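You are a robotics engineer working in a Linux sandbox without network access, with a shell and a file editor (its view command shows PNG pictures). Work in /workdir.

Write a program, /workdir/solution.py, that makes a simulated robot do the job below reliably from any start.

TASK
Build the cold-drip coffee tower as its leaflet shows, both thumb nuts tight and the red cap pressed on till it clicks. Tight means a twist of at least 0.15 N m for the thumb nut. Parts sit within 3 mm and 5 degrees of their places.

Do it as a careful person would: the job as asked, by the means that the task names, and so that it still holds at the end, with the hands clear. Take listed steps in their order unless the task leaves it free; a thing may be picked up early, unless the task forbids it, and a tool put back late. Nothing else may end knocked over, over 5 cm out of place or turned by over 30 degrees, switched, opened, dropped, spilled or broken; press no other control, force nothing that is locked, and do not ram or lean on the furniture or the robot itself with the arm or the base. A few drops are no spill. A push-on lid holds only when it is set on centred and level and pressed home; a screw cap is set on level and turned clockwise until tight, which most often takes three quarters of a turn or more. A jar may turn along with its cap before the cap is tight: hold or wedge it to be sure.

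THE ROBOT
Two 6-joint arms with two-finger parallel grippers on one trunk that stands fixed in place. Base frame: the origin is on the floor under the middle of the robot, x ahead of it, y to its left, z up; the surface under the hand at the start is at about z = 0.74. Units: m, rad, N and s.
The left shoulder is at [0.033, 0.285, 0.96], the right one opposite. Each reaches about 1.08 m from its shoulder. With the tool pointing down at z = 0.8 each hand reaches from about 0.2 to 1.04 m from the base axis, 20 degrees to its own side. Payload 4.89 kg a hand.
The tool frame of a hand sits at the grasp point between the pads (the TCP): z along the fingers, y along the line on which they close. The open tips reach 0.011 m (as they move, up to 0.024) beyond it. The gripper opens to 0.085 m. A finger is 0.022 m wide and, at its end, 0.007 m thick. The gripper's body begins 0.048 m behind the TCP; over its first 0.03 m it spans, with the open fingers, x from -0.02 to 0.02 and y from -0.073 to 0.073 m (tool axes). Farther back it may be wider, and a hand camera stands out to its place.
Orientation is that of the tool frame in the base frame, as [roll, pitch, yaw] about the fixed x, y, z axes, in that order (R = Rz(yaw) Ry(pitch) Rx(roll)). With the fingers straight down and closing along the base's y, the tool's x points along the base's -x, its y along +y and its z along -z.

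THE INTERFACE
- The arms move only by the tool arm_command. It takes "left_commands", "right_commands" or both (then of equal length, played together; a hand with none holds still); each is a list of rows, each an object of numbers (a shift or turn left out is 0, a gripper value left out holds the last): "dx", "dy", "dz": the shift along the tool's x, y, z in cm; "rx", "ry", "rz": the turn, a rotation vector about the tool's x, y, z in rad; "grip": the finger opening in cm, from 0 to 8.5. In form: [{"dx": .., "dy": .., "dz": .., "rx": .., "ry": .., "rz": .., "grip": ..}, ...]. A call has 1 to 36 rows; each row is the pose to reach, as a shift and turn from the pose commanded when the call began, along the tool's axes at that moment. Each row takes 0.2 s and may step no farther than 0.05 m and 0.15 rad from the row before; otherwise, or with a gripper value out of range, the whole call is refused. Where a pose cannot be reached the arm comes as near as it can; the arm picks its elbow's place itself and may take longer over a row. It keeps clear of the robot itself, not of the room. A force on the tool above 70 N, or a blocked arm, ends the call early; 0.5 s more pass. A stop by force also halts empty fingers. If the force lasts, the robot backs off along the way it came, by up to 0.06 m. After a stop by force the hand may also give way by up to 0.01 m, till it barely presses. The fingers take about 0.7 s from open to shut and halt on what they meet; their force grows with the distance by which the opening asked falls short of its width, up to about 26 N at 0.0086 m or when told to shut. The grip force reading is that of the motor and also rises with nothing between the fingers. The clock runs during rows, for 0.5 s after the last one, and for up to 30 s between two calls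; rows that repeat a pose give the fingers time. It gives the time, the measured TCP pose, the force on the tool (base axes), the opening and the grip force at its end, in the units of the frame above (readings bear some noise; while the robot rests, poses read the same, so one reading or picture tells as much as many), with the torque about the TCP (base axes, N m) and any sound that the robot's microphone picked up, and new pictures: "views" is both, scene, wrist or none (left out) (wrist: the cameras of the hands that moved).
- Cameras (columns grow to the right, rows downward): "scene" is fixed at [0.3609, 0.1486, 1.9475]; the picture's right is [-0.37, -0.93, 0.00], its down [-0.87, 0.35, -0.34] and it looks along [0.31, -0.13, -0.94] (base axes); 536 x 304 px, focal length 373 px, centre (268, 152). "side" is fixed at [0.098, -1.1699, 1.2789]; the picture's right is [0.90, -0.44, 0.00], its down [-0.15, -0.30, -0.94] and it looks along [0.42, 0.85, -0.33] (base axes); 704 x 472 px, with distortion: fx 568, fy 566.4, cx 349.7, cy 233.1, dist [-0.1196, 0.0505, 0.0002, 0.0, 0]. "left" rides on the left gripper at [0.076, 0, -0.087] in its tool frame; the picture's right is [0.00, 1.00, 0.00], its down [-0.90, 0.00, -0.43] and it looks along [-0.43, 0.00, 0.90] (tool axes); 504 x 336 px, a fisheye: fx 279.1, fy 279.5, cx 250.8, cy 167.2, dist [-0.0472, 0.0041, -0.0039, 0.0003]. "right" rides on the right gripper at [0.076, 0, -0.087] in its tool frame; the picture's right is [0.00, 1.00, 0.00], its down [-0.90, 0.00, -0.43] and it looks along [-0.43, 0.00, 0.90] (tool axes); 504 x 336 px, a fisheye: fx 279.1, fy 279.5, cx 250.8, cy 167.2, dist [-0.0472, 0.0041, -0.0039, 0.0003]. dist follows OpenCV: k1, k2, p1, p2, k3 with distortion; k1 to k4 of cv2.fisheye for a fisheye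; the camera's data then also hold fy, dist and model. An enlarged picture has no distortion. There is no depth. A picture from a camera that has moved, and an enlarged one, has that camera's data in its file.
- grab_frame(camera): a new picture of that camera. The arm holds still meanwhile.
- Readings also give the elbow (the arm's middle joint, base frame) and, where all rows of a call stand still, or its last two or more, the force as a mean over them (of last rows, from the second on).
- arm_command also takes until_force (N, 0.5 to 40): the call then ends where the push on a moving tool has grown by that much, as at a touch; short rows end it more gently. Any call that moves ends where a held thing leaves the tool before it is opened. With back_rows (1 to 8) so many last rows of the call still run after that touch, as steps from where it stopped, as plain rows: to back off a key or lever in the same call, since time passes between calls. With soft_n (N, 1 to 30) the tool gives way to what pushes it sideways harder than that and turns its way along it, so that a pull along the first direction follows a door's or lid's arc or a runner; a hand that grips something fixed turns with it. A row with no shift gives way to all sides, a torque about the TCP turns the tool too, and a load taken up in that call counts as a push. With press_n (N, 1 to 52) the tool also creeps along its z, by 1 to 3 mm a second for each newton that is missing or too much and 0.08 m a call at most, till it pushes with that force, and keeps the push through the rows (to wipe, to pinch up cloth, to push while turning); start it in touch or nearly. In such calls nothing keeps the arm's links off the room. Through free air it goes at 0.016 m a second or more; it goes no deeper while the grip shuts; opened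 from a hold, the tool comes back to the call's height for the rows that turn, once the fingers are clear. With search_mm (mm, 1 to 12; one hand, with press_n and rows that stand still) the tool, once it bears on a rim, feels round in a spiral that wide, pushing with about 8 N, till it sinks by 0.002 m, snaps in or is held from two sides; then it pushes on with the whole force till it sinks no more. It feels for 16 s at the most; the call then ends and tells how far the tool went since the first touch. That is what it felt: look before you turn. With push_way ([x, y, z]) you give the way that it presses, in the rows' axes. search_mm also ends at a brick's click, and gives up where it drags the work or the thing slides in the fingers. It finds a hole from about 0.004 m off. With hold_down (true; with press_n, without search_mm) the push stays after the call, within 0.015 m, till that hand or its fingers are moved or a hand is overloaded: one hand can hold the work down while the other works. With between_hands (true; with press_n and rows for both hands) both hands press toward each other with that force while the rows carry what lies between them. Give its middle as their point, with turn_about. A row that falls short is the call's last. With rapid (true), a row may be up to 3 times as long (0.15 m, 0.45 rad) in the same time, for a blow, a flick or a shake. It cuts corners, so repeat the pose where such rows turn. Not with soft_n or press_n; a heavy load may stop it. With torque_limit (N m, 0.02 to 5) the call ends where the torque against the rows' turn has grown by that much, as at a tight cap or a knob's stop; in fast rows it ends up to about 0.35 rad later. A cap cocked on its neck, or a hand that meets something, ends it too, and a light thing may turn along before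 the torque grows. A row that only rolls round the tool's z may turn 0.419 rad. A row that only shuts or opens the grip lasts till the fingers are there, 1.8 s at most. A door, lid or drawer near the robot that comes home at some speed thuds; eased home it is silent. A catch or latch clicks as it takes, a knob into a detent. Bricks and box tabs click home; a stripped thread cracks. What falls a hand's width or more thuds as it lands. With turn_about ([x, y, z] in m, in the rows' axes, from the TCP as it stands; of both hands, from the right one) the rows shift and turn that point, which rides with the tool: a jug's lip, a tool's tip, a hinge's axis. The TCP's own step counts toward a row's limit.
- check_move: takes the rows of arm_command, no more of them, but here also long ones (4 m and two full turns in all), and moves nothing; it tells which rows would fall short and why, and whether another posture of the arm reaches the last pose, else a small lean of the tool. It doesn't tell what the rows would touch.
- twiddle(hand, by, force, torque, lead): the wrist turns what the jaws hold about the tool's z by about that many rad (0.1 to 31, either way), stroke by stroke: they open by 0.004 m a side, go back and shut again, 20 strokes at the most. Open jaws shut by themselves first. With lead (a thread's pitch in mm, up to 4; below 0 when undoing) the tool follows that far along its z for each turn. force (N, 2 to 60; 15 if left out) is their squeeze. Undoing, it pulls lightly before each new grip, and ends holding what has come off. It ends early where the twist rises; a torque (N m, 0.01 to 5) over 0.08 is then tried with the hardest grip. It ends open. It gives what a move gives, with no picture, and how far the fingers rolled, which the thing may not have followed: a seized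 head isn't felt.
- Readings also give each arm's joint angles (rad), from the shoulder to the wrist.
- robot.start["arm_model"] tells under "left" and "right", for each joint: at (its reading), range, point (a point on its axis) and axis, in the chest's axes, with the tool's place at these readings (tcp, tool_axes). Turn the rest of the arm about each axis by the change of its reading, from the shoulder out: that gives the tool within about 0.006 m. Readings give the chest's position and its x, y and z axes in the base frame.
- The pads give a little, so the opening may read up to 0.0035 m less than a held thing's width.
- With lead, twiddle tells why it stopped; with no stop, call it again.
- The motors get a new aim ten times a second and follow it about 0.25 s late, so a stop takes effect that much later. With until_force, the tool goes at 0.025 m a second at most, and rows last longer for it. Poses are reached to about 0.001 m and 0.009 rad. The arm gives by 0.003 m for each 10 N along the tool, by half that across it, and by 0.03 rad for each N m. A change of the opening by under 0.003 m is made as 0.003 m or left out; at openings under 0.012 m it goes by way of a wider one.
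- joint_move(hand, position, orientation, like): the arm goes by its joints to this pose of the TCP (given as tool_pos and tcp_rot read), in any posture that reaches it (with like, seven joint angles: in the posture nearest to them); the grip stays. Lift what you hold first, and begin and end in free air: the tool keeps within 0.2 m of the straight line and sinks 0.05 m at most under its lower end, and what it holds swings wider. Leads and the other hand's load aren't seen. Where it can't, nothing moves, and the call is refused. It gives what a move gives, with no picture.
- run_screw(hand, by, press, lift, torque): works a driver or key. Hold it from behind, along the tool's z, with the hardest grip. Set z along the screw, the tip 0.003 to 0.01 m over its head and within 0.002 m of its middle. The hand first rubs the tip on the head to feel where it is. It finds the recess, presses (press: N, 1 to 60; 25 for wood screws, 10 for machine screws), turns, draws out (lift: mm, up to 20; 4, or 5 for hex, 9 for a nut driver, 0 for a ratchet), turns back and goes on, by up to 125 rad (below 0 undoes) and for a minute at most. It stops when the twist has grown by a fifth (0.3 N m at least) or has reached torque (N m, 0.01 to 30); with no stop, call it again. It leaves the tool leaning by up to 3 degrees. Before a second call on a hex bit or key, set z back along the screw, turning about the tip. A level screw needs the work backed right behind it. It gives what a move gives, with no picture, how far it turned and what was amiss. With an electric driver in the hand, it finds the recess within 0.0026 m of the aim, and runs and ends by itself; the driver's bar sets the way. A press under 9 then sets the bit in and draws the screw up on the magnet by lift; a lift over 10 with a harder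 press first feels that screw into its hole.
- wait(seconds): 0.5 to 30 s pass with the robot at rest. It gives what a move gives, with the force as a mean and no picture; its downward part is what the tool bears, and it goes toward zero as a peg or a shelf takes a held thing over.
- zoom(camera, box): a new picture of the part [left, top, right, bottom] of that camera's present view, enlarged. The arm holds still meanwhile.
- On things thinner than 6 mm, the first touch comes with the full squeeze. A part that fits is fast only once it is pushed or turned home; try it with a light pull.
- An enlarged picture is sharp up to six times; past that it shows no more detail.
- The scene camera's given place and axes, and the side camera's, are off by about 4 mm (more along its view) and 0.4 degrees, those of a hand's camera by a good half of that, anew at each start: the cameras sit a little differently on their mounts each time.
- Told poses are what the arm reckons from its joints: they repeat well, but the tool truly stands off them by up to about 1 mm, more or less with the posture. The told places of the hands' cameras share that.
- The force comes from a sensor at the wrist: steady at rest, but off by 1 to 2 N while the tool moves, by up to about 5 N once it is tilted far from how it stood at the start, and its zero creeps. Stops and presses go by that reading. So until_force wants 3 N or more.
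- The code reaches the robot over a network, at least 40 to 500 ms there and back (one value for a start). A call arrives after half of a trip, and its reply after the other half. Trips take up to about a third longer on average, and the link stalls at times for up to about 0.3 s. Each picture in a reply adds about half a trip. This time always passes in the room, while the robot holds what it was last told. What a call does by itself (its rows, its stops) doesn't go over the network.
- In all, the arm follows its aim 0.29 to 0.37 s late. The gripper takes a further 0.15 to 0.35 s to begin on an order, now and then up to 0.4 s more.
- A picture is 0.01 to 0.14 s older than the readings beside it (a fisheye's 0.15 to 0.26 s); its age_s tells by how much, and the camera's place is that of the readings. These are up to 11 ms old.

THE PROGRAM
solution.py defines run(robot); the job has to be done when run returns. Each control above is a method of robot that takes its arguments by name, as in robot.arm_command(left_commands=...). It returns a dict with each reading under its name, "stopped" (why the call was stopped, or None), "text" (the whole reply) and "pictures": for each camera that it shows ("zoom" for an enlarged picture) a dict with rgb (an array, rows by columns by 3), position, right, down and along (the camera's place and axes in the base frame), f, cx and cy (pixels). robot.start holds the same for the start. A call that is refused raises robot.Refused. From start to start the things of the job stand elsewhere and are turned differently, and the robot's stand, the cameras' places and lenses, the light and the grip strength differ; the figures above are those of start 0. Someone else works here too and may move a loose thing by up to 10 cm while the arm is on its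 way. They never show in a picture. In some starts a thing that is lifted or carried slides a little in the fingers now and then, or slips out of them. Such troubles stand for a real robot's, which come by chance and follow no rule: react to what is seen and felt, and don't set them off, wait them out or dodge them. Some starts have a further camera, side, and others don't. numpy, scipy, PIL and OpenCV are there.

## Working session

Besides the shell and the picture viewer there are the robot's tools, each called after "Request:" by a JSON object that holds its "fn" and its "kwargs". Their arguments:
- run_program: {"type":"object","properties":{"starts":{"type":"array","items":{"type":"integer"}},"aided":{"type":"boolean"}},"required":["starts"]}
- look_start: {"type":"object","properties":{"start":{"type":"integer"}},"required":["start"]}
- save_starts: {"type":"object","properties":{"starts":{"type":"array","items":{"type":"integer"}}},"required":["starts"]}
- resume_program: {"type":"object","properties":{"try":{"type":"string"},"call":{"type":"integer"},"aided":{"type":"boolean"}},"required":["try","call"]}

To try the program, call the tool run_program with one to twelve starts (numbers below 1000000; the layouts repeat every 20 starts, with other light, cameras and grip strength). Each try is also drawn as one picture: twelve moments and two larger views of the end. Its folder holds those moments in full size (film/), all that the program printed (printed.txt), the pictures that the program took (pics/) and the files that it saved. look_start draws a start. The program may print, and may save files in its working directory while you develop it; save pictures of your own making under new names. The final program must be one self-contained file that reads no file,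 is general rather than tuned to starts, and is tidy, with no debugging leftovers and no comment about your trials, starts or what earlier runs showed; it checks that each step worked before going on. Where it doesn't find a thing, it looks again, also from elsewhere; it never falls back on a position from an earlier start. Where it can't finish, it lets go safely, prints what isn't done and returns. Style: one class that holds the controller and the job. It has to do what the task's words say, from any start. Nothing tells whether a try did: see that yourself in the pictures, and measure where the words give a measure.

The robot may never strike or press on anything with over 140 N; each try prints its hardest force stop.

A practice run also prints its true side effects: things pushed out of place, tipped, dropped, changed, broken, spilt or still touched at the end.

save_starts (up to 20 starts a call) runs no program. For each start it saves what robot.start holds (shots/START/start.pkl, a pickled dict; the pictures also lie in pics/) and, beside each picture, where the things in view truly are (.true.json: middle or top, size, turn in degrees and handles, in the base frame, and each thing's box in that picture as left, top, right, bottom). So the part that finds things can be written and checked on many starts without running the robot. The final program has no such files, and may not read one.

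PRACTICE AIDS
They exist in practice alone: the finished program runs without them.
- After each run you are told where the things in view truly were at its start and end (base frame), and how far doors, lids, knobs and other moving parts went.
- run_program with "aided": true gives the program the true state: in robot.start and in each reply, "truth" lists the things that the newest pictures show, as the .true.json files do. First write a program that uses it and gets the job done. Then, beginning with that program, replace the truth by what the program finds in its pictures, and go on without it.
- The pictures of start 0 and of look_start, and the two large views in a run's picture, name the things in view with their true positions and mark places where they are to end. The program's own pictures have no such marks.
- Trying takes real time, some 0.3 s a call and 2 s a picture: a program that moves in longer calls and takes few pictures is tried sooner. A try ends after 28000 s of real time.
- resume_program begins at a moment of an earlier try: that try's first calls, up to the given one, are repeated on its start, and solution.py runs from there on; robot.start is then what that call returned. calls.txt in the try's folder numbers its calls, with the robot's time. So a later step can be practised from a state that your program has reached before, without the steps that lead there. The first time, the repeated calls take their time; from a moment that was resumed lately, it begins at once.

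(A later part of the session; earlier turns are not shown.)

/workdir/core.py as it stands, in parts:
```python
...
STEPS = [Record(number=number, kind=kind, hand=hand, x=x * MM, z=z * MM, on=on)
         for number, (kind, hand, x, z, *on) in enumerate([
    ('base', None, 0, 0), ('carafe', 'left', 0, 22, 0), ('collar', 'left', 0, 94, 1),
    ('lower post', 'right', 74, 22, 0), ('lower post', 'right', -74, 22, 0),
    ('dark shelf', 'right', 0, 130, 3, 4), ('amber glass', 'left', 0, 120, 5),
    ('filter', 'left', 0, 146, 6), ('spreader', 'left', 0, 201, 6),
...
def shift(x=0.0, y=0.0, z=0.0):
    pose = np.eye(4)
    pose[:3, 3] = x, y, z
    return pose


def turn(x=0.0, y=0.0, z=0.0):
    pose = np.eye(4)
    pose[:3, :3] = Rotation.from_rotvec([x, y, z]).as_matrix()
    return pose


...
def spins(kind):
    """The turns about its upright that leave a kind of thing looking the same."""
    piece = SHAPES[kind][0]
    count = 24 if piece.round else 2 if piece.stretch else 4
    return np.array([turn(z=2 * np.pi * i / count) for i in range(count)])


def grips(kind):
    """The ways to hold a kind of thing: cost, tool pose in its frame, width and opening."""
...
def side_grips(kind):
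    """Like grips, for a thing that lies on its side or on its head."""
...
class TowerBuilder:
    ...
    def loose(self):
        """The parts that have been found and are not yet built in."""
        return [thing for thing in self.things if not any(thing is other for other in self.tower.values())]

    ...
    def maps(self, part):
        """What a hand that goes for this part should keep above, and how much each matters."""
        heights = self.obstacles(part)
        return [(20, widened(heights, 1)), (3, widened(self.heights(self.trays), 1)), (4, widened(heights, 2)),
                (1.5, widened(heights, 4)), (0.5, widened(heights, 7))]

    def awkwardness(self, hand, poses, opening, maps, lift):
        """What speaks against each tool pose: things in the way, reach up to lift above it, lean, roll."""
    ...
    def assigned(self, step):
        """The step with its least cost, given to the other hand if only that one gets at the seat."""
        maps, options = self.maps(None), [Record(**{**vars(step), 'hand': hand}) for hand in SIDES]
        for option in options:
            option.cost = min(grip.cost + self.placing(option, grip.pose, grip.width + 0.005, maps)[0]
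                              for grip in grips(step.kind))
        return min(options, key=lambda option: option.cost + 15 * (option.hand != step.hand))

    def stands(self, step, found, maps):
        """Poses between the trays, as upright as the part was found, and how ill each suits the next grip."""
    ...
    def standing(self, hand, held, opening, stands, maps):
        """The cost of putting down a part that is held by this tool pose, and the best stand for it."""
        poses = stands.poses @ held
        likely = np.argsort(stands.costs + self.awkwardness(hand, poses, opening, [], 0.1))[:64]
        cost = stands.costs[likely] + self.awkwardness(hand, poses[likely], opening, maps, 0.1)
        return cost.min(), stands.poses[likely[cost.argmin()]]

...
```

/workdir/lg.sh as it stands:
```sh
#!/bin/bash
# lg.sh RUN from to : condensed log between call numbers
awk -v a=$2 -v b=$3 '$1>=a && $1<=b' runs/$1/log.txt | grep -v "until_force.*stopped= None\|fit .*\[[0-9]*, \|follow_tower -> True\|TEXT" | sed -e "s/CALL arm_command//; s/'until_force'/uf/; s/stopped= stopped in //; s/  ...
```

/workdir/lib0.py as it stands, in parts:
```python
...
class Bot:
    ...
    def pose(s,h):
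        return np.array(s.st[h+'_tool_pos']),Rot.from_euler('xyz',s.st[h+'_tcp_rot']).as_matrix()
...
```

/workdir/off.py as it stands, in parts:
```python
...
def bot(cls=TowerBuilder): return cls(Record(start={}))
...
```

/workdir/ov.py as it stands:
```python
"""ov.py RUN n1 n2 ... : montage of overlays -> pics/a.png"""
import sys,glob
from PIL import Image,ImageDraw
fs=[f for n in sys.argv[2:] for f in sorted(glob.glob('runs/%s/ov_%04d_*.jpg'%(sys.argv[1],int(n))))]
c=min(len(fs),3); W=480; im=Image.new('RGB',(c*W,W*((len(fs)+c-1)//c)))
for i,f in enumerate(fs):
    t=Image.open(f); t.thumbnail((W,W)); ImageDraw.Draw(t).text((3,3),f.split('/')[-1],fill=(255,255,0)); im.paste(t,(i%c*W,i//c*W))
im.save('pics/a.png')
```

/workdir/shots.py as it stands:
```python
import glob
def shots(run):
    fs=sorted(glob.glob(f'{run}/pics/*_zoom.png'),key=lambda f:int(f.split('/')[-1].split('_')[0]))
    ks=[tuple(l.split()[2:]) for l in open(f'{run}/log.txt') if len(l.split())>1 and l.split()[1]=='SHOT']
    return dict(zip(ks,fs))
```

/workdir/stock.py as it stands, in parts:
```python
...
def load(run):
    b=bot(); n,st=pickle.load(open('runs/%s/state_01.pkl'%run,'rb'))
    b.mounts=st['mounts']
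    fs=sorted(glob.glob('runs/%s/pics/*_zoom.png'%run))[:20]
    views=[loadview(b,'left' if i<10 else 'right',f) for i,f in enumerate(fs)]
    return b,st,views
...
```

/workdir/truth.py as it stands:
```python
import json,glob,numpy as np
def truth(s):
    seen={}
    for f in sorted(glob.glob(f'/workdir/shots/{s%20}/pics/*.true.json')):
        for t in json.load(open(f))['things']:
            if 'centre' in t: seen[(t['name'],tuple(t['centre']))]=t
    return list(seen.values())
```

```bash
cd /workdir && grep -n "STEP\|TROUBLE" runs/022_start44/log.txt | cut -c1-160 | head -14; ./lg.sh 022_start44 110 215 200 | grep -v "inspect\|outlook" | head -70
```

```text
1:   0     0 === STEP 0 base 0
22:  61   120 === STEP 1 carafe 0
58:  94   208 === STEP 2 collar 0
81: 117   250 === STEP 3 lower post 0
110: 149   309 === STEP 4 lower post 0
125: 161   332 TROUBLE it slipped out of the fingers ['place', 'sight', 'travel', 'rise', 'move', 'glide', 'follow']
126: 161   332 === STEP 4 lower post 1
144: 182   375 TROUBLE it is out of reach ['fetch']
145: 182   375 === STEP 4 lower post 2
163: 203   423 TROUBLE it is out of reach ['fetch']
164: 203   423 === STEP 4 lower post 3
182: 224   471 TROUBLE it is out of reach ['fetch']
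183: 224   471 === STEP 4 lower post 4
201: 245   519 TROUBLE it is out of reach ['fetch']
 111 240 fit collar [111] q0.79 [0.3 -0.2 -0.2|-0.0 -0.0 -0.4] (682.7 55.6 861.7 t1.7) err [ 2.5 -0.4 -2.8]
 114 246 {uf: 4.5} row 7 (left hand): TOUCH (680.8 57.1 867.4 t179.9) F [ 0.3 0. -0.8] w 48.4 
 114 246 place -> [0.6 0.2 2.1|-0.1 0.2 -89.9] 
 115 248 grip -> 54.8 asked 55.0 force 0.0 
 117 250 fit collar [117] q0.87 [-0.3 0.5 -2.4|-0.1 -0.1 0.0] (680.3 57.7 833.8 t0.1) err [0.3 0.7 0.3]
 117 250 verify -> [0.2 0.7 -0.2|-0.0 0.1 -89.9] 
 117 250 === STEP 3 lower post 0
 117 250 plan -> total 1.4 right direct True cost 0.0 grip (0.0 0.0 110.7 t180.0) open 38 heading 90 
 117 250 plan -> total 0.9 right direct True cost 0.0 grip (0.0 0.0 110.7 t180.0) open 38 heading 91 
 122 263 fit lower post [122] q0.91 [-0.0 0.6 -0.4|-0.0 0.1 3.1] (890.3 -188.8 743.4 t0.1) err [ 0.2 1.2 -0.6]
 122 263 fit lower post [122] q0.90 [-0.0 0.0 -0.1|-0.0 0.0 0.2] (890.2 -188.8 743.3 t0.1) err [ 0.2 1.3 -0.7]
 124 265 fit lower post [124] q0.95 [-0.0 0.4 -0.2|-0.1 -0.1 -0.2] (890.2 -188.4 743.1 t0.2) err [ 0.1 1.8 -0.9]
 127 270 fit lower post [127] q0.98 [-0.1 0.1 0.1|-0.0 0.0 -0.1] (890.1 -188.5 743.4 t0.1) err [ 0.1 1.6 -0.6]
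 128 272 grip -> 24.0 asked 0.0 force 26.8 
 129 272 fit lower post [129] q0.92 [-0.2 0.1 0.1|-0.0 -0.1 0.1] (890.0 -188.6 743.5 t0.2) err [-0.2 1.5 -0.5]
 132 281 fit base [132] q0.87 [-0.2 0.7 -0.4|0.1 -0.0 0.1] (680.1 57.9 739.6 t0.1) err [ 0.1 0.8 -0.4]
 134 283 fit lower post [134] q0.91 [-0.5 -1.4 -0.1|-0.1 0.0 -0.9] (707.6 124.6 864.3 t0.3) err [-0.3 -0. -0.7]
 137 290 {uf: 4.5} row 6 (right hand): TOUCH (707.7 127.0 893.1 t179.7) F [ 0.4 -0.9 -0.9] w 24.0 
 141 295 fit base [141] q0.86 [-0.0 -0.0 -0.1|0.1 -0.0 -0.0] (680.1 57.8 739.9 t0.1) err [ 0.1 0.8 -0.1]
 143 298 fit lower post [143] q0.91 [-0.1 -0.4 0.1|-0.0 0.0 -0.1] (708.6 126.5 865.6 t0.2) err [ 0.4 -0.4 -0.4]
 146 306 {uf: 4.5} row 14 (right hand): TOUCH (707.8 126.8 872.1 t179.8) F [ 0.1 -0.8 0.8] w 24.0 
 146 306 place -> [-0.0 -1.1 -0.2|-0.2 -0.1 -89.9] 
 147 307 grip -> 29.3 asked 29.0 force 0.0 
 149 309 fit lower post [149] q0.97 [0.3 0.3 -0.5|0.2 -0.1 0.4] (708.1 125.6 761.4 t0.1) err [-0. 0.6 -0.6]
 149 309 verify -> [0.2 -0.8 -0.6|0.1 -0.0 -89.5] 
 149 309 === STEP 4 lower post 0
 149 309 plan -> total 1.2 right direct True cost 0.0 grip (0.0 0.0 110.7 t180.0) open 38 heading 0 
 152 315 fit lower post [152] q1.00 [-0.2 0.5 -0.1|0.1 0.1 -0.3] (890.2 -128.8 743.4 t0.1) err [ 0.1 1.1 -0.6]
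 152 315 fit lower post [152] q1.00 [-0.0 0.0 -0.1|0.0 0.0 0.0] (890.2 -128.8 743.3 t0.1) err [ 0.2 1.1 -0.7]
 155 319 fit lower post [155] q0.99 [-0.1 -0.5 -0.1|-0.0 0.0 -0.0] (890.1 -129.2 743.2 t0.1) err [ 0.1 0.6 -0.8]
 158 326 fit lower post [158] q0.94 [-0.1 -0.2 0.5|0.0 0.0 -0.3] (890.0 -129.2 743.3 t0.2) err [ 0.2 0.7 -0.7]
 159 328 grip -> 24.0 asked 0.0 force 26.7 
 160 328 fit lower post [160] q0.91 [-0.2 -0.3 0.4|0.4 -0.1 -0.1] (889.8 -129.3 743.8 t0.5) err [-0.2 1. -0.2]
 161 332 {} row 6 (right hand): the held thing left the tool (889.7 -129.1 962.9 t179.6) F [ 0.2 -0.4 -0.1] w 0.0 
 161 332 TROUBLE it slipped out of the fingers ['place', 'sight', 'travel', 'rise', 'move', 'glide', 'follow']
 161 332 === STEP 4 lower post 1
 177 352 fit pale shelf [171] q0.89 [0.3 0.1 -0.0|0.0 -0.0 -0.1] (718.5 -214.4 751.1 t0.0) err [ 0.5 0.6 -0.9]
 177 352 fit dark shelf [168] q0.90 [-0.0 0.1 -0.2|0.0 0.0 -0.0] (811.1 -354.6 750.3 t6.7) err [ 1.1 0.7 -1.7]
 177 352 find -> ('lower post', 0.0, 0.743, None) 
 177 352 find -> ('lower post', 0.0, 0.758, None) 
 177 352 find -> ('lower post', np.float64(1.57), 0.743, ('0.49', '(922.4 -133.3 766.6 t97.5)')) 
 177 352 find -> ('lower post', np.float64(1.57), 0.758, ('0.47', '(922.2 -133.4 766.6 t97.4)')) 
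 182 375 TRUTH [([0.983, -0.1, 0.758], 97), ([0.708, 0.125, 0.833], 0)]
 182 375 examine -> (True, ['(922.4 -133.3 766.6 t97.5)', '(922.2 -133.4 766.6 t97.4)'], '(922.3 -133.5 767.4 t97.4)') 
 182 375 TRUTH [([0.983, -0.1, 0.758], 97), ([0.708, 0.125, 0.833], 0)]
 182 375 search -> [('lower post', '(922.3 -133.5 767.4 t97.4)')] cpu 11
 182 375 plan -> total 123.0 right direct False cost 1.7 grip (-15.8 0.0 26.8 t71.1) open 38 heading -180 cpu 4
 182 375 TROUBLE it is out of reach ['fetch']
 182 375 === STEP 4 lower post 2
 198 401 fit pale shelf [192] q0.90 [-0.0 0.2 0.0|0.0 -0.0 0.0] (718.5 -214.2 751.1 t0.0) err [ 0.5 0.8 -0.9]
 198 401 fit dark shelf [189] q0.91 [0.1 -0.0 -0.1|0.0 0.0 -0.0] (811.1 -354.6 750.2 t6.7) err [ 1.2 0.6 -1.8]
 198 401 find -> ('lower post', 0.0, 0.743, None) 
 198 401 find -> ('lower post', 0.0, 0.758, None) 
 198 401 find -> ('lower post', np.float64(1.57), 0.743, ('0.49', '(921.9 -133.2 767.2 t97.7)')) 
 198 401 find -> ('lower post', np.float64(1.57), 0.758, ('0.48', '(921.1 -132.9 769.0 t98.1)')) 
 203 423 TRUTH [([0.983, -0.1, 0.758], 97), ([0.708, 0.125, 0.833], 0)]
 203 423 examine -> (True, ['(921.9 -133.2 767.2 t97.7)', '(921.1 -132.9 769.0 t98.1)'], '(922.4 -133.5 767.7 t97.7)') 
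 203 423 TRUTH [([0.983, -0.1, 0.758], 97), ([0.708, 0.125, 0.833], 0)]
 203 423 search -> [('lower post', '(922.4 -133.5 767.7 t97.7)')] cpu 10
 203 423 plan -> total 122.9 right direct False cost 1.7 grip (-15.8 0.0 26.8 t71.1) open 38 heading -179 cpu 4
 203 423 TROUBLE it is out of reach ['fetch']
 203 423 === STEP 4 lower post 3
```

View /workdir/runs/022_start44/film.png

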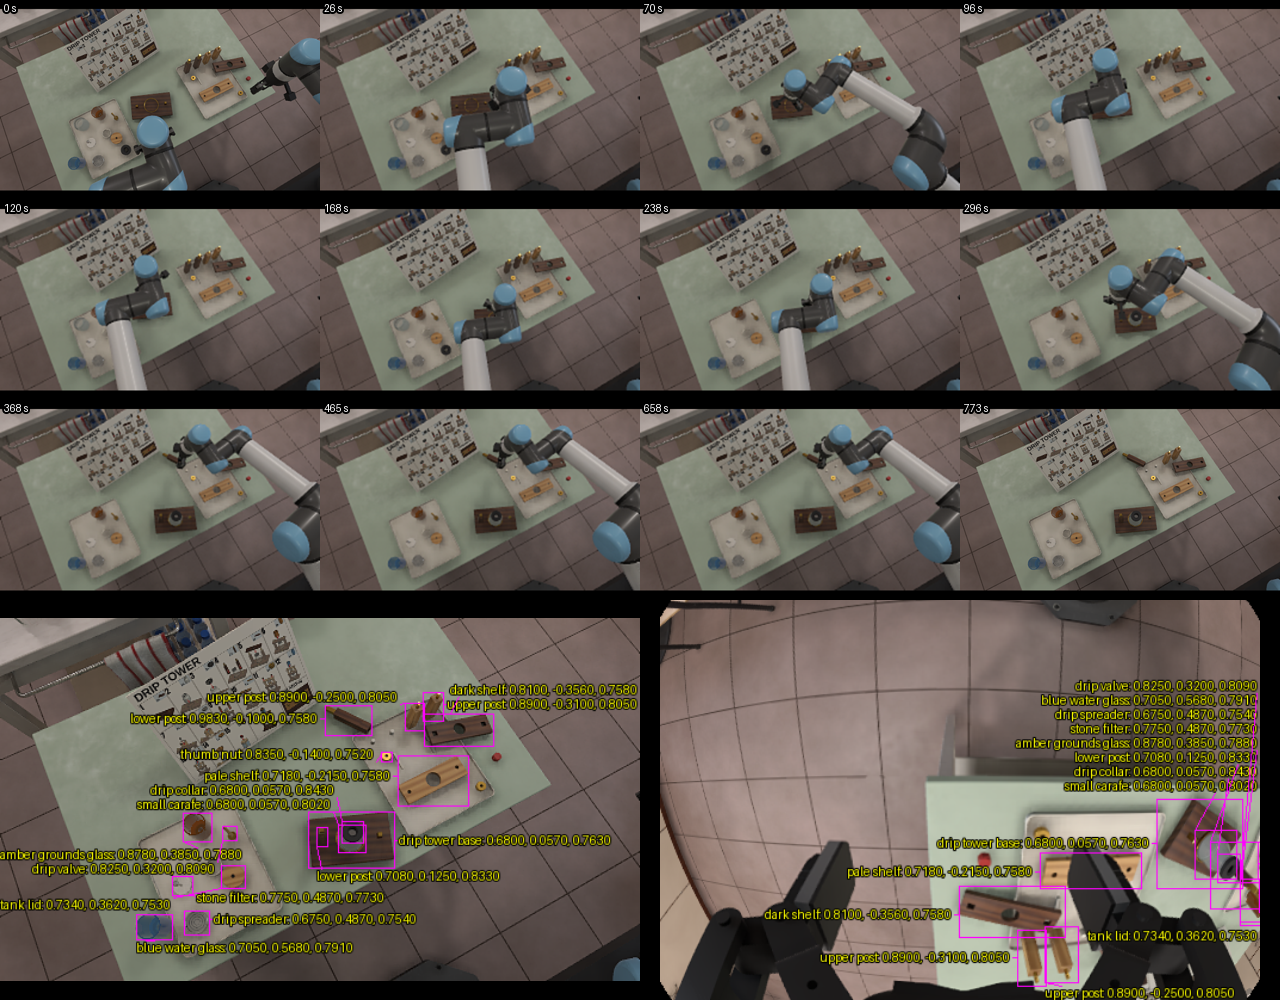

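```bash
cd /workdir && cat > st.py <<'E'
from off import *
import pickle
def state(run,name):
    b=bot(); n,st=pickle.load(open('runs/%s/state_%s.pkl'%(run,name),'rb')); b.__dict__.update(st); return b
def P(a): return '(%.1f %.1f %.1f t%.1f)' % (*(a[:3, 3] * 1e3), np.degrees(np.arccos(np.clip(a[2, 2], -1, 1))))
E
python - <<'E'
from st import *
b=state('022_start44','04_2')
part=Record(kind='lower post',pose=shift(.9223,-.1335,.7674)@turn(z=np.arctan2(.0335,.061))@turn(y=np.radians(97.4)))
b.things.append(part)
step=b.assigned(STEPS[4]); maps=b.maps(part); stands=b.stands(step,part.pose,maps)
print(len(stands.poses),np.sort(stands.costs)[:5], (stands.costs<50).sum(), len(stands.costs))
poses=part.pose@spins(part.kind)
rows=[]
for g in side_grips(part.kind):
    if g.opening-g.width<.01: continue
    c=b.awkwardness('right',poses@g.pose,g.opening,maps,.13).min()
    if c<100:
        rows.append((c+g.cost,P(g.pose),b.standing('right',g.pose,g.opening,stands,maps)[0]))
for r in sorted(rows)[:12]: print(r)
print([P(t.pose) for t in b.trays])
E
```

```text
1792 [0.01 0.01 0.01 0.01 0.01] 132 1792
(np.float64(1.68870486181691), '(-13.5 0.0 22.4 t53.9)', np.float64(111.08123927666324))
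(np.float64(1.8220176143566449), '(-10.0 0.0 34.0 t36.8)', np.float64(112.55760262853047))
(np.float64(1.8422605229722289), '(-13.6 0.0 29.2 t36.8)', np.float64(112.63014684358305))
(np.float64(1.8741858558229365), '(-11.8 0.0 31.6 t36.8)', np.float64(112.59373048945325))
(np.float64(1.9678997492043966), '(-15.9 0.0 35.8 t53.9)', np.float64(110.94584581147006))
(np.float64(1.9886084734498626), '(-11.9 0.0 35.6 t45.4)', np.float64(111.2062304296876))
(np.float64(2.005553322951848), '(-14.0 0.0 33.5 t45.4)', np.float64(111.13485839421381))
(np.float64(2.3027066708660473), '(-8.2 0.0 36.4 t36.8)', np.float64(112.52176490261829))
(np.float64(2.3883678625132863), '(-15.8 0.0 26.8 t71.1)', np.float64(108.3659451803633))
(np.float64(2.5229167308811586), '(-18.3 0.0 34.0 t53.9)', np.float64(110.97472177852768))
(np.float64(2.5356595654172076), '(-16.1 0.0 31.4 t45.4)', np.float64(111.15027359954783))
(np.float64(2.56973139430327), '(-18.6 0.0 25.8 t71.1)', np.float64(108.38713739519895))
['(769.7 415.2 740.0 t0.0)', '(770.6 -214.5 740.0 t0.0)']
```

```bash
cd /workdir && grep -n "STEP\|TROUBLE" runs/022_start32/log.txt | cut -c1-160 | sed -n 12,22p; grep -n "find -> ('nut\|find -> ('cap" runs/022_start32/log.txt | head -3; A=$(grep "STEP 12 nut 0" runs/022_start32/log.txt | awk '{print $1}'); ./lg.sh 022_start32 $A $((A+75)) 200 | grep -v "outlook" | head -70
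```

```text
263: 305   504 === STEP 11 pale shelf 0
286: 329   541 === STEP 12 nut 0
330: 386   779 === STEP 13 nut 0
335: 391   794 TROUBLE something is in the way of the fingers ['fetch', 'pick', 'reach_for']
336: 391   794 === STEP 13 nut 1
341: 396   811 TROUBLE something is in the way of the fingers ['fetch', 'pick', 'reach_for']
342: 396   811 === STEP 13 nut 2
347: 401   828 TROUBLE something is in the way of the fingers ['fetch', 'pick', 'reach_for']
348: 401   828 === STEP 13 nut 3
353: 406   844 TROUBLE something is in the way of the fingers ['fetch', 'pick', 'reach_for']
354: 406   844 === STEP 13 nut 4
16:  62    98  find -> ('cap', 0, 0.743, ('0.46', '(621.4 -333.7 738.6 t0.0)')) 
18:  62    98  find -> ('nut', 0, 0.743, ('0.39', '(648.3 -55.1 742.7 t0.0)')) 
19:  62    98  find -> ('nut', 0, 0.743, ('0.35', '(832.0 -356.0 740.1 t0.0)')) 
 329 541 fit pale shelf [329] q0.97 [0.7 -0.0 0.1|-0.0 -0.0 0.0] (665.8 94.9 981.8 t0.1) err [ 0.8 -1.1 -0.2]
 329 541 verify -> [0.5 0.2 -0.2|0.1 -0.0 -0.3] 
 329 541 === STEP 12 nut 0
 329 541 plan -> total 28.4 right direct True cost 1.0 grip (0.0 0.0 34.1 t180.0) open 39 heading 15 cpu 5
 329 541 plan -> total 1.7 right direct True cost 0.0 grip (0.0 0.0 29.6 t180.0) open 39 heading -0 
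 331 550 fit nut [331] q0.78 [0.2 0.4 -0.3|0.3 -1.5 -0.0] (832.2 -355.7 739.8 t1.5) err [ 184. -301.7 -4.2]
 331 550 fit nut [331] q0.78 [0.0 0.0 -0.1|0.0 -0.1 -0.0] (832.2 -355.7 739.8 t1.5) err [ 184. -301.7 -4.2]
 335 558 fit nut [335] q0.67 [-0.6 -0.1 0.2|-1.1 0.9 -0.3] (831.6 -355.8 740.0 t1.0) err [ 183.5 -301.6 -4. ]
 338 562 fit nut [338] q0.69 [-0.5 0.2 0.6|0.1 0.1 0.0] (831.7 -355.6 739.9 t1.0) err [ 183.6 -301.5 -4.1]
 339 563 grip -> 25.2 asked 0.0 force 22.0 
 340 563 fit nut [340] q0.74 [-0.3 -1.4 0.7|0.1 0.2 0.8] (832.0 -356.9 739.9 t1.0) err [ 183.9 -302.9 -4.1]
 340 563 fit nut [340] q0.76 [-0.2 0.0 0.1|0.1 0.2 0.5] (831.8 -356.9 740.0 t0.7) err [ 183.7 -302.9 -4. ]
 340 563 inspect -> (True, '(0.9 -0.8 29.1 t179.5)', ([-0.4, -0.3])) 
 345 574 fit upper post [345] q1.00 [-0.1 0.2 0.3|-0.0 -0.0 0.0] (664.5 168.6 882.5 t0.1) err [ 0.4 -1.2 1. ]
 348 578 fit nut [348] q0.73 [-0.1 -1.5 0.5|0.0 -0.2 -0.1] (664.9 167.6 1025.9 t0.2) err [ 16.9 221.5 281.9]
 348 578 fit nut [348] q0.73 [0.1 -0.0 0.1|0.0 -0.2 -0.1] (665.0 167.5 1026.0 t0.4) err [ 16.9 221.5 282. ]
 348 578 inspect -> (True, '(1.6 0.5 28.5 t179.3)', ([-0.7, -0.1])) 
 351 584 {uf: 4.5} row 7 (right hand): TOUCH (663.5 170.2 1030.3 t179.6) F [0.3 0.6 0. ] w 25.2 
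 351 584 place -> [0.3 0.3 7.8|-0.2 -0.4 59.9] 
 352 628 CALL twiddle {'hand': 'right', 'by': 14.0, 'lead': 1.25, 'torque': 0.25} stopped= None (664.2 168.2 1027.7 t179.1) F [-0.4 0.9 -0.8] w 38.4 
 355 688 CALL twiddle {'hand': 'right', 'by': 14.0, 'lead': 1.25, 'torque': 0.25} stopped= None (664.3 170.1 1023.3 t179.1) F [-0.2 0.1 -0.3] w 38.4 
 359 698 grip -> 24.0 asked 0.0 force 22.5 
 361 705 {'torque_limit': 0.2} stopped= None (669.1 170.7 1025.5 t180.0) F [-0.6 -0.2 -0.3] w 24.0 
 362 710 {'torque_limit': 0.2} stopped= None (668.7 170.2 1025.1 t179.9) F [-1.3 -0.8 0.8] w 24.0 
 363 712 {'torque_limit': 0.2} stopped= None (669.0 170.2 1025.0 t179.9) F [-1.1 0. 0.3] w 24.0 
 365 715 grip -> 38.4 asked 38.0 force 0.1 
 368 726 grip -> 26.0 asked 0.0 force 22.0 
 370 732 {'torque_limit': 0.2} stopped= None (669.4 170.4 1025.6 t179.7) F [-0.7 0.1 2.9] w 26.0 
 371 738 {'torque_limit': 0.2} stopped= None (668.6 170.2 1024.8 t179.7) F [-0.3 -0.9 -0.5] w 26.0 
 372 740 {'torque_limit': 0.2} stopped= None (669.5 170.4 1024.4 t179.9) F [-0.5 -0.5 -0.6] w 26.0 
 374 742 grip -> 38.0 asked 38.0 force 0.0 
 377 754 grip -> 24.0 asked 0.0 force 21.7 
 379 756 {'torque_limit': 0.2} row 4 (right hand): the torque grew by the amount asked (669.2 170.2 1025.5 t179.9) F [0.1 1.1 0.3] w 24.0 
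 381 759 grip -> 38.4 asked 38.0 force 0.2 
 383 777 CALL twiddle {'hand': 'right', 'by': 6.0, 'lead': 1.25, 'torque': 0.25} stopped= the twist at the wrist rose to the torque asked for (663.7 170.3 1026.1 t179.9) F [-0.1 0.6 -0.9] w 36.8 
 386 779 fit nut [386] q0.73 [-0.3 0.3 -7.8|1.3 -0.3 0.1] (664.3 169.5 994.0 t1.5) err [ 16.2 223.3 250. ]
 386 779 verify -> [-0.0 0.6 0.0|0.8 -1.3 59.9] 
 386 779 === STEP 13 nut 0
 386 779 plan -> total 27.3 right direct True cost 1.0 grip (0.0 0.0 34.1 t180.0) open 39 heading 15 cpu 5
 389 788 fit nut [389] q0.81 [0.9 0.5 1.1|1.1 -0.6 -0.1] (649.2 -54.6 743.8 t1.3) err [ 1.1 -0.8 -0.2]
 389 788 fit nut [389] q0.83 [-0.1 -0.0 0.5|0.1 -0.1 -0.1] (649.1 -54.6 744.3 t1.4) err [ 1.1 -0.8 0.3]
 391 794 {uf: 4.5} row 18 (right hand): TOUCH (649.2 -55.7 932.9 t178.2) F [ 0. -1.6 0.4] w 39.6 
 391 794 TROUBLE something is in the way of the fingers ['fetch', 'pick', 'reach_for']
 391 794 === STEP 13 nut 1
 391 794 plan -> total 27.3 right direct True cost 1.0 grip (0.0 0.0 34.1 t180.0) open 39 heading 15 cpu 8
 394 805 fit nut [394] q0.82 [-0.2 -0.3 0.1|0.2 -0.2 -0.0] (648.9 -54.9 744.4 t1.6) err [ 0.8 -1.1 0.4]
 394 805 fit nut [394] q0.81 [-0.0 -0.0 0.1|-0.0 0.0 -0.0] (648.9 -54.9 744.5 t1.6) err [ 0.8 -1.1 0.5]
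 396 811 {uf: 4.5} row 18 (right hand): TOUCH (648.1 -55.8 930.3 t177.6) F [-0.2 -0.3 -0.3] w 40.0 
 396 811 TROUBLE something is in the way of the fingers ['fetch', 'pick', 'reach_for']
 396 811 === STEP 13 nut 2
 396 811 plan -> total 27.3 right direct True cost 1.0 grip (0.0 0.0 34.1 t180.0) open 39 heading 15 cpu 8
 399 822 fit nut [399] q0.84 [0.1 0.0 -0.1|0.0 0.0 0.1] (649.0 -54.9 744.4 t1.6) err [ 0.9 -1. 0.4]
 399 822 fit nut [399] q0.85 [-0.0 0.0 -0.0|0.0 0.0 0.2] (649.0 -54.8 744.4 t1.6) err [ 0.9 -1. 0.4]
 401 828 {uf: 4.5} row 19 (right hand): TOUCH (648.7 -56.2 927.5 t177.7) F [ 0.3 -1.3 0.6] w 40.0 
 401 828 TROUBLE something is in the way of the fingers ['fetch', 'pick', 'reach_for']
 401 828 === STEP 13 nut 3
 401 828 plan -> total 27.3 right direct True cost 1.0 grip (0.0 0.0 34.1 t180.0) open 39 heading 15 cpu 8
 404 838 fit nut [404] q0.82 [-0.1 0.1 -0.4|0.5 0.1 0.1] (648.9 -54.8 744.0 t2.0) err [ 0.8 -1. -0. ]
 404 838 fit nut [404] q0.83 [0.0 0.0 -0.1|-0.0 -0.0 -0.2] (648.9 -54.8 743.9 t2.0) err [ 0.8 -1. -0.1]
```

View /workdir/runs/022_start32/film.png

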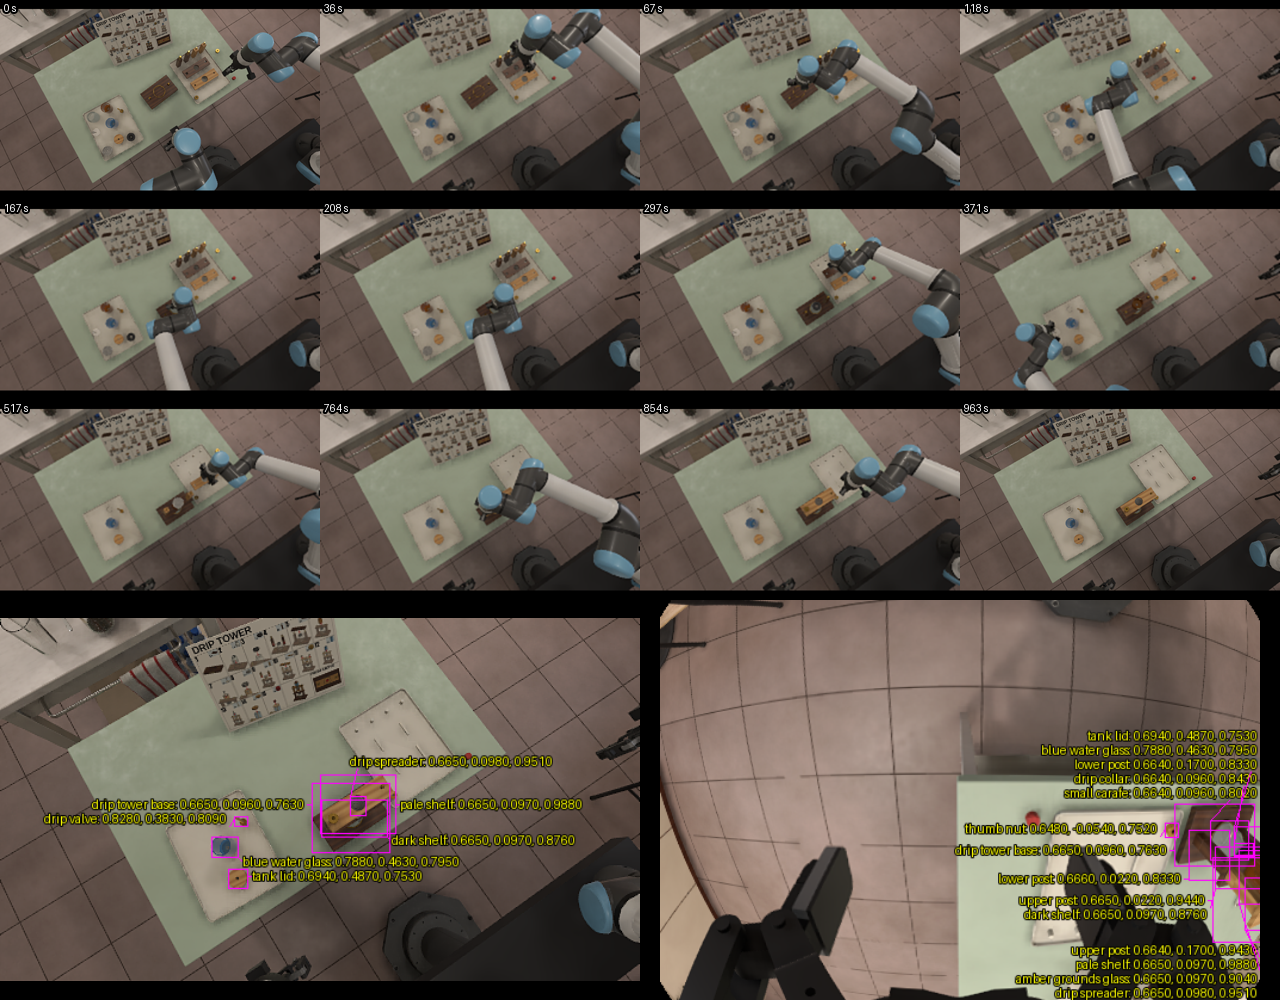

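```bash
cd /workdir && head -24 runs/022_start32/log.txt | cut -c1-150; cat runs/022_start32/printed.txt | cut -c1-300
```

```text
   0     0 === STEP 0 base 0
  47    67   solve_mount -> ('right', np.float64(0.33), '[0.1 -1.2 -0.8|-0.3 -0.0 -0.0]', '(807.5 121.5 740.0 t0.0)') 
  62    98   solve_mount -> ('left', np.float64(0.2), '[-1.3 -0.8 0.6|-0.0 -0.2 -0.1]', '(806.8 122.4 740.0 t0.0)') 
  62    98  find_trays -> ['(779.4 480.6 740.0 t0.0)', '(771.2 -166.7 740.0 t0.0)'] 
  62    98  find -> ('pale shelf', 0, 0.749, ('0.49', '(718.9 -166.5 751.3 t0.0)')) 
  62    98  find -> ('dark shelf', 0, 0.749, ('0.55', '(810.8 -166.8 752.0 t0.0)')) 
  62    98  find -> ('blue glass', 0, 0.743, ('0.51', '(787.5 462.1 744.5 t0.1)')) 
  62    98  find -> ('amber glass', 0, 0.743, ('0.49', '(884.3 443.7 744.6 t0.2)')) 
  62    98  find -> ('lid', 0, 0.743, ('0.40', '(694.0 485.9 744.2 t0.0)')) 
  62    98  find -> ('collar', 0, 0.743, ('0.41', '(664.2 417.9 744.2 t0.0)')) 
  62    98  find -> ('spreader', 0, 0.743, ('0.49', '(671.4 577.1 743.6 t0.0)')) 
  62    98  find -> ('lower post', 0, 0.743, ('0.48', '(890.8 -81.9 743.9 t0.1)')) 
  62    98  find -> ('lower post', 0, 0.743, ('0.47', '(891.0 -141.7 744.0 t0.1)')) 
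  62    98  find -> ('upper post', 0, 0.743, ('0.53', '(890.9 -201.8 744.3 t0.1)')) 
  62    98  find -> ('upper post', 0, 0.743, ('0.51', '(890.8 -261.4 744.3 t0.1)')) 
  62    98  find -> ('cap', 0, 0.743, ('0.46', '(621.4 -333.7 738.6 t0.0)')) 
  62    98  find -> ('valve', 0, 0.743, ('0.51', '(828.3 382.7 742.2 t0.1)')) 
  62    98  find -> ('nut', 0, 0.743, ('0.39', '(648.3 -55.1 742.7 t0.0)')) 
  62    98  find -> ('nut', 0, 0.743, ('0.35', '(832.0 -356.0 740.1 t0.0)')) 
  62    98  find -> ('filter', 0, 0.743, ('0.57', '(805.0 583.3 745.0 t0.3)')) 
  62    98  find -> ('carafe', 0, 0.743, ('0.23', '(888.7 545.9 744.8 t0.5)')) 
  62    98 === STEP 1 carafe 0
  62    98  base_shift -> [-140.  -30.    0.] 
  65   119   fit base [65] q0.86 [-0.1 0.1 0.1|0.0 0.0 0.0] (806.8 122.6 740.1 t0.0) err [-0.2 -0.4  0.1]
Not done: nut, blue glass, valve, lid, cap
steps 13 real 1594 [nut: something is in the way of @391] [nut: something is in the way of @396] [nut: something is in the way of @401] [nut: something is in the way of @406] [nut: something is in the way of @411] [nut: something is in the way of @416] [nut: something is in the way of @421] [nut: so
```

```bash
cd /workdir && python - <<'E'
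from st import *
b=state('022_start32','13')
part=[p for p in b.loose() if p.kind=='nut'][0]
step=b.assigned(STEPS[13]); maps=b.maps(part); stands=b.stands(step,part.pose,maps)
print(len(stands.poses),np.sort(stands.costs)[:5], (stands.costs<50).sum(), len(stands.costs))
poses=part.pose@spins(part.kind)
rows=[]
print(sorted(set(round(np.degrees(np.arccos(-g.pose[2,2]))) for g in side_grips('nut'))))
for g in side_grips(part.kind)+[g for g in grips('cap')]:
    c=b.awkwardness('right',poses@g.pose,g.opening,maps,.13).min()
    if c<100:
        rows.append((round(c+g.cost,1),P(g.pose),g.width,b.standing('right',g.pose,g.opening,stands,maps)[0]))
for r in sorted(rows)[:22]: print(r)
E
```

```text
896 [20. 20. 20. 20. 20.] 112 896
[37, 46, 54, 72, 90, 109, 126, 135, 143, 180]
(np.float64(2.1), '(11.9 0.0 36.8 t151.4)', np.float64(0.021500000000000002), np.float64(20.209746503567533))
(np.float64(2.6), '(-6.1 0.0 36.3 t165.7)', np.float64(0.021500000000000002), np.float64(20.069844580915564))
(np.float64(2.6), '(16.9 0.0 35.9 t137.0)', np.float64(0.021500000000000002), np.float64(20.191772162579554))
(np.float64(3.7), '(6.1 0.0 36.3 t165.7)', np.float64(0.021500000000000002), np.float64(20.22360897553374))
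(np.float64(4.0), '(-11.9 0.0 36.8 t151.4)', np.float64(0.021500000000000002), np.float64(20.134173066027195))
(np.float64(4.1), '(11.9 0.0 36.8 t151.4)', np.float64(0.021500000000000002), np.float64(20.209746503567533))
(np.float64(4.2), '(11.9 0.0 32.3 t151.4)', np.float64(0.021500000000000002), np.float64(20.209746503567533))
(np.float64(4.4), '(16.9 0.0 31.4 t137.0)', np.float64(0.021500000000000002), np.float64(20.191772162579554))
(np.float64(4.6), '(-6.1 0.0 36.3 t165.7)', np.float64(0.021500000000000002), np.float64(20.069844580915564))
(np.float64(4.6), '(16.9 0.0 35.9 t137.0)', np.float64(0.021500000000000002), np.float64(20.191772162579554))
(np.float64(4.9), '(-6.1 0.0 31.8 t165.7)', np.float64(0.021500000000000002), np.float64(20.069844580915564))
(np.float64(5.7), '(6.1 0.0 36.3 t165.7)', np.float64(0.021500000000000002), np.float64(20.22360897553374))
(np.float64(6.0), '(-11.9 0.0 36.8 t151.4)', np.float64(0.021500000000000002), np.float64(20.134173066027195))
(np.float64(6.1), '(-9.8 0.0 28.0 t134.2)', np.float64(0.025), np.float64(20.126762498693505))
(np.float64(6.2), '(11.9 0.0 32.3 t151.4)', np.float64(0.021500000000000002), np.float64(20.209746503567533))
(np.float64(6.3), '(-11.9 0.0 32.3 t151.4)', np.float64(0.021500000000000002), np.float64(20.134173066027195))
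(np.float64(6.3), '(-8.2 0.0 29.3 t142.8)', np.float64(0.025), np.float64(20.131473007564317))
(np.float64(6.4), '(-6.4 0.0 31.4 t142.8)', np.float64(0.025), np.float64(20.131155326853413))
(np.float64(6.7), '(-6.1 0.0 31.8 t165.7)', np.float64(0.021500000000000002), np.float64(20.069844580915564))
(np.float64(6.7), '(16.9 0.0 31.4 t137.0)', np.float64(0.021500000000000002), np.float64(20.191772162579554))
(np.float64(6.8), '(-11.9 0.0 25.6 t134.2)', np.float64(0.025), np.float64(20.127173399550085))
(np.float64(6.9), '(-10.0 0.0 27.2 t142.8)', np.float64(0.025), np.float64(20.13179198914416))
```

```bash
cd /workdir && A=$(grep "STEP 15 valve 0" runs/022_start35/log.txt | awk '{print $1}'); ./lg.sh 022_start35 $((A-8)) $((A+130)) 190 | grep -v "outlook" | head -90
```

```text
 456 1094 fit blue glass [456] q0.96 [0.3 0.5 0.0|0.0 0.0 -0.0] (758.9 12.4 1013.3 t0.1) err [-0. 0.4 0.3]
 456 1094 inspect -> (True, '(-19.9 -0.5 96.7 t166.0)', ([13.9, 0.2])) 
 459 1101 {uf: 4.5} row 13 (left hand): TOUCH (758.5 16.4 1070.8 t165.9) F [-0.3 2. 0.7] w 56.2 
 459 1101 place -> [0.1 -0.3 0.1|0.0 -0.3 -44.9] 
 460 1102 grip -> 61.2 asked 61.0 force 0.1 
 462 1104 fit blue glass [462] q0.97 [0.0 0.4 -0.1|0.1 0.3 -0.0] (758.9 12.5 972.0 t0.1) err [-0. 0.5 -0. ]
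 462 1104 verify -> [0.2 0.1 -0.0|-0.0 0.1 -44.9] 
 462 1104 === STEP 15 valve 0
 462 1104 plan -> total 1.5 left direct True cost 1.0 grip (12.0 0.0 139.5 t151.4) open 22 heading 90 
 466 1111 fit valve [466] q1.00 [0.8 0.7 0.2|0.1 -0.0 -0.1] (896.0 280.1 744.5 t0.2) err [ 0.2 -0.1 0.3]
 466 1111 fit valve [466] q1.00 [0.0 0.0 0.1|0.0 -0.0 -0.0] (896.0 280.1 744.6 t0.2) err [ 0.2 -0.1 0.4]
 468 1113 fit valve [468] q0.99 [-0.1 0.2 -0.1|-0.0 -0.0 0.0] (896.0 280.2 744.4 t0.2) err [0.1 0.1 0.3]
 471 1116 fit valve [471] q1.00 [-0.0 -0.1 0.4|0.0 -0.0 -0.0] (896.0 280.0 744.8 t0.2) err [ 0.1 -0.1 0.7]
 472 1118 grip -> 8.2 asked 0.0 force 35.7 
 473 1118 fit valve [473] q0.85 [-0.0 0.0 0.6|0.0 -0.3 -0.3] (896.0 280.2 745.1 t0.3) err [-0.2 -0. 1. ]
 473 1118 inspect -> (True, '(-55.7 -0.6 127.6 t151.5)', ([27.3, 0.4])) 
 476 1123 fit blue glass [476] q0.96 [-0.5 0.1 -0.4|0.0 0.0 -0.2] (758.4 12.6 971.6 t0.1) err [-0.5 0.6 -0.4]
 479 1127 fit valve [479] q0.85 [-1.7 9.2 -0.2|3.9 1.0 0.1] (756.6 21.7 1093.5 t4.1) err [-1.2 5.2 0.2]
 479 1127 inspect -> (True, '(-64.1 -0.8 123.3 t147.5)', ([30.8, 0.2])) 
 483 1139 {uf: 4.5} row 13 (left hand): TOUCH (755.5 24.1 1136.7 t147.6) F [0. 2.2 0.3] w 8.2 
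 488 1146 fit blue glass [488] q0.96 [-0.1 -0.2 0.2|0.0 0.0 -0.4] (758.3 12.4 971.8 t0.1) err [-0.6 0.3 -0.2]
 491 1149 fit valve [491] q0.84 [0.1 -0.3 0.3|0.0 0.0 -0.1] (758.3 11.7 1094.4 t0.3) err [-0.9 4.9 0.2]
 491 1149 inspect -> (True, '(-63.6 -0.8 123.3 t147.5)', ([30.8, 0.1])) 
 495 1161 {uf: 4.5} row 13 (left hand): TOUCH (755.9 24.7 1136.5 t147.5) F [0. 2.3 0.8] w 8.2 
 496 1179 {'press_n': 8, 'push_way': [-0.537103921254637, -0.0047174686426216805, 0.8435028887102276], 'search_mm': 4} stopped= None (755.8 24.5 1135.1 t147.3) F [-0.3 3.1 6.9] w 7.4 
 497 1180 {uf: 4.5} row 3 (left hand): TOUCH (756.2 24.6 1135.1 t147.2) F [-0.3 2.5 0.9] w 7.4 
 502 1187 fit blue glass [502] q0.96 [0.4 0.1 -0.1|0.0 0.0 -0.3] (758.8 12.5 971.7 t0.1) err [-0.2 0.5 -0.3]
 505 1190 fit valve [505] q0.89 [-1.1 0.3 1.8|0.1 0.2 0.1] (758.4 12.7 1095.2 t0.2) err [-0.8 4.8 0.1]
 505 1190 inspect -> (True, '(-63.1 0.2 121.5 t147.3)', ([30.9, -0. ])) 
 509 1202 {uf: 4.5} row 13 (left hand): TOUCH (756.6 24.5 1135.2 t147.3) F [-0.4 2.4 0.2] w 7.4 
 510 1220 {'press_n': 8, 'push_way': [-0.5396320487339692, 0.0030246520540462285, 0.8418955418928946], 'search_mm': 4} stopped= None (757.6 25.0 1133.8 t147.0) F [-1.3 2.5 7. ] w 7.4 
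 511 1221 {uf: 4.5} row 3 (left hand): TOUCH (757.7 24.8 1133.8 t147.0) F [-0.9 2.1 0.9] w 7.4 
 512 1223 TROUBLE it does not go into its seat ['place']
 512 1223 === STEP 15 valve 1
 515 1228 fit valve [515] q0.88 [-0.4 0.5 1.0|0.1 0.4 0.6] (897.4 281.0 867.0 t0.5) err [-0.2 4.6 -0.2]
 515 1228 inspect -> (True, '(-63.0 0.5 120.4 t147.3)', ([31. , -0.4])) 
 518 1233 {uf: 4.5} row 8 (left hand): TOUCH (896.1 291.8 904.0 t147.0) F [-0.4 2.3 1.1] w 7.4 
 518 1233 TROUBLE it does not go back to its place ['put_down']
 518 1233 === STEP 15 valve 2
 521 1239 fit valve [521] q0.86 [-1.0 0.7 -0.0|0.1 0.0 0.1] (720.1 195.7 865.2 t0.4) err [3. 2.3 0. ]
 521 1239 inspect -> (True, '(-62.5 1.5 120.7 t147.3)', ([31. , -0.6])) 
 524 1247 {uf: 4.5} row 17 (left hand): TOUCH (732.7 198.5 876.1 t147.1) F [-1.7 2.4 -0.5] w 7.4 
 525 1248 grip -> 23.8 asked 24.0 force 0.1 
 526 1250 put_down -> [('valve', '(720.4 194.0 740.0 t0.2)')] 
 526 1250 plan -> total 1.4 left direct True cost 1.0 grip (12.0 0.0 139.5 t151.4) open 22 heading 22 
 529 1253 fit valve [529] q0.01 [-4.2 -4.7 -0.0|0.0 -0.0 -0.0] (716.2 189.2 740.0 t0.2) err [-90.6 12.2 55.9]
 529 1253 TROUBLE it is not where it was seen ['fetch', 'pick', 'reach_for', 'look_again']
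 529 1253 === STEP 15 valve 3
 545 1269 find -> ('valve', 0.0, 0.743, None) 
 545 1269 find -> ('valve', 0.0, 0.758, None) 
 545 1269 find -> ('valve', np.float64(1.64), 0.743, ('0.32', '(750.5 143.1 752.4 t94.0)')) cpu 3
 545 1269 find -> ('valve', np.float64(1.64), 0.758, ('0.15', '(754.5 141.5 799.7 t109.5)')) 
 549 1288 TRUTH [([0.807, 0.177, 0.749], 94)]
 549 1288 examine -> (True, ['(750.5 143.1 752.4 t94.0)', '(754.5 141.5 799.7 t109.5)'], '(751.3 143.4 753.1 t93.9)') 
 549 1288 TRUTH [([0.807, 0.177, 0.749], 94)]
 549 1288 search -> [('valve', '(751.3 143.4 753.1 t93.9)')] cpu 12
 549 1288 plan -> total 21.5 left direct False cost 0.5 grip (-17.1 0.0 69.0 t90.0) open 22 heading -149 
 551 1296 fit valve [551] q0.77 [0.2 0.2 -2.0|0.4 -0.6 -0.2] (751.6 143.6 751.2 t93.2) err [-0.1 0.3 -1.4]
 551 1296 fit valve [551] q0.79 [0.1 -0.0 -1.2|0.2 -0.4 0.0] (751.7 143.6 750.0 t92.7) err [ 0.1 0.3 -2.1]
 555 1304 fit valve [555] q0.82 [0.2 -0.4 -0.1|0.0 -0.0 -0.0] (751.9 143.2 749.9 t92.7) err [ 0.2 -0.1 -2.2]
 558 1309 fit valve [558] q0.84 [-0.1 0.1 0.9|-0.3 0.4 -0.2] (751.8 143.4 750.8 t93.2) err [ 0.1 0. -1.9]
 559 1311 grip -> 7.4 asked 0.0 force 35.7 
 560 1311 fit valve [560] q0.79 [-1.0 -0.2 3.3|-1.1 1.8 -0.1] (750.8 143.2 754.0 t95.3) err [-1. -0.4 -1. ]
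 560 1311 inspect -> (True, '(69.7 0.8 14.3 t87.7)', ([-57.2, -0.3])) 
 563 1317 fit valve [563] q0.85 [1.0 0.0 0.9|0.9 0.0 0.1] (870.1 83.6 879.4 t93.3) err [-0.3 -0.6 0.7]
 563 1317 inspect -> (True, '(69.7 -0.1 13.4 t88.6)', ([-57.3, -0.2])) 
 566 1325 {uf: 4.5} row 17 (left hand): TOUCH (869.2 153.7 764.8 t177.2) F [0.1 1.9 0.3] w 7.4 
 567 1326 grip -> 23.8 asked 24.0 force 0.3 
 568 1328 put_down -> [('valve', '(869.2 83.5 753.4 t94.2)')] 
 568 1328 plan -> total 16.6 left direct False cost 1.9 grip (-16.6 0.0 72.1 t134.2) open 22 heading -92 
 571 1334 fit valve [571] q0.70 [-8.7 0.4 -0.4|-0.0 -0.0 -2.8] (860.5 83.8 753.0 t94.2) err [ 3.1 -0.6 0.3]
 571 1334 fit valve [571] q0.70 [0.0 -0.1 -0.5|-0.0 0.0 0.0] (860.5 83.8 752.5 t94.2) err [ 3.1 -0.7 -0.3]
 575 1342 fit valve [575] q0.88 [-5.1 -0.7 -3.6|1.2 -0.1 -1.3] (855.5 83.1 748.9 t93.0) err [-0.5 -1.4 -2.5]
 575 1342 fit valve [575] q0.91 [-0.0 -0.3 -0.7|0.1 -0.0 0.0] (855.4 82.8 748.2 t93.0) err [-0.5 -1.6 -3.1]
 577 1346 {uf: 4.5} row 7 (left hand): TOUCH (861.5 155.4 764.1 t133.0) F [-0.4 2.8 1. ] w 23.8 
 577 1346 TROUBLE something is in the way of the fingers ['fetch', 'pick', 'reach_for']
 577 1346 === STEP 15 valve 4
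 577 1346 plan -> total 24.4 left direct False cost 2.3 grip (-23.1 0.0 95.0 t90.0) open 22 heading -97 
 580 1353 fit valve [580] q0.84 [0.2 2.7 -4.3|-1.4 0.1 -0.2] (855.7 85.5 743.9 t94.4) err [-0.1 1. -9.1]
 580 1353 fit valve [580] q0.84 [0.0 -0.0 -0.6|0.0 -0.0 0.0] (855.7 85.5 743.3 t94.4) err [-0.1 1. -9.7]
 584 1362 fit valve [584] q0.82 [0.3 -0.3 3.3|0.0 -0.0 0.3] (856.0 85.2 746.6 t94.4) err [-0.1 0.7 -6.3]
 586 1366 {uf: 4.5} row 4 (left hand): TOUCH (863.9 181.0 764.5 t175.7) F [-0.3 1.5 -0.4] w 23.8 
 587 1366 fit valve [587] q0.81 [0.3 0.1 0.7|0.0 -0.0 0.1] (856.1 85.3 747.4 t94.3) err [ 0.1 0.8 -5.5]
 588 1368 grip -> 7.4 asked 0.0 force 35.9 
 589 1368 fit valve [589] q0.82 [0.2 -0.1 0.2|0.0 -0.0 -0.1] (856.1 85.2 747.4 t94.2) err [ 0.3 0.7 -5.4]
 589 1368 inspect -> (True, '(94.6 0.3 24.5 t90.1)', ([-57.3, -0.2])) 
 592 1374 fit valve [592] q0.84 [0.9 -0.0 5.7|-3.2 -3.2 -0.1] (990.1 102.2 883.6 t98.2) err [-0.1 -0.1 -4.7]
 592 1374 inspect -> (True, '(95.7 -0.4 18.8 t85.6)', ([-57.1, -0.3])) 
```

```bash
cd /workdir && python ov.py 022_start35 471 473 479 491 580 592
```

```text
(no output)
```

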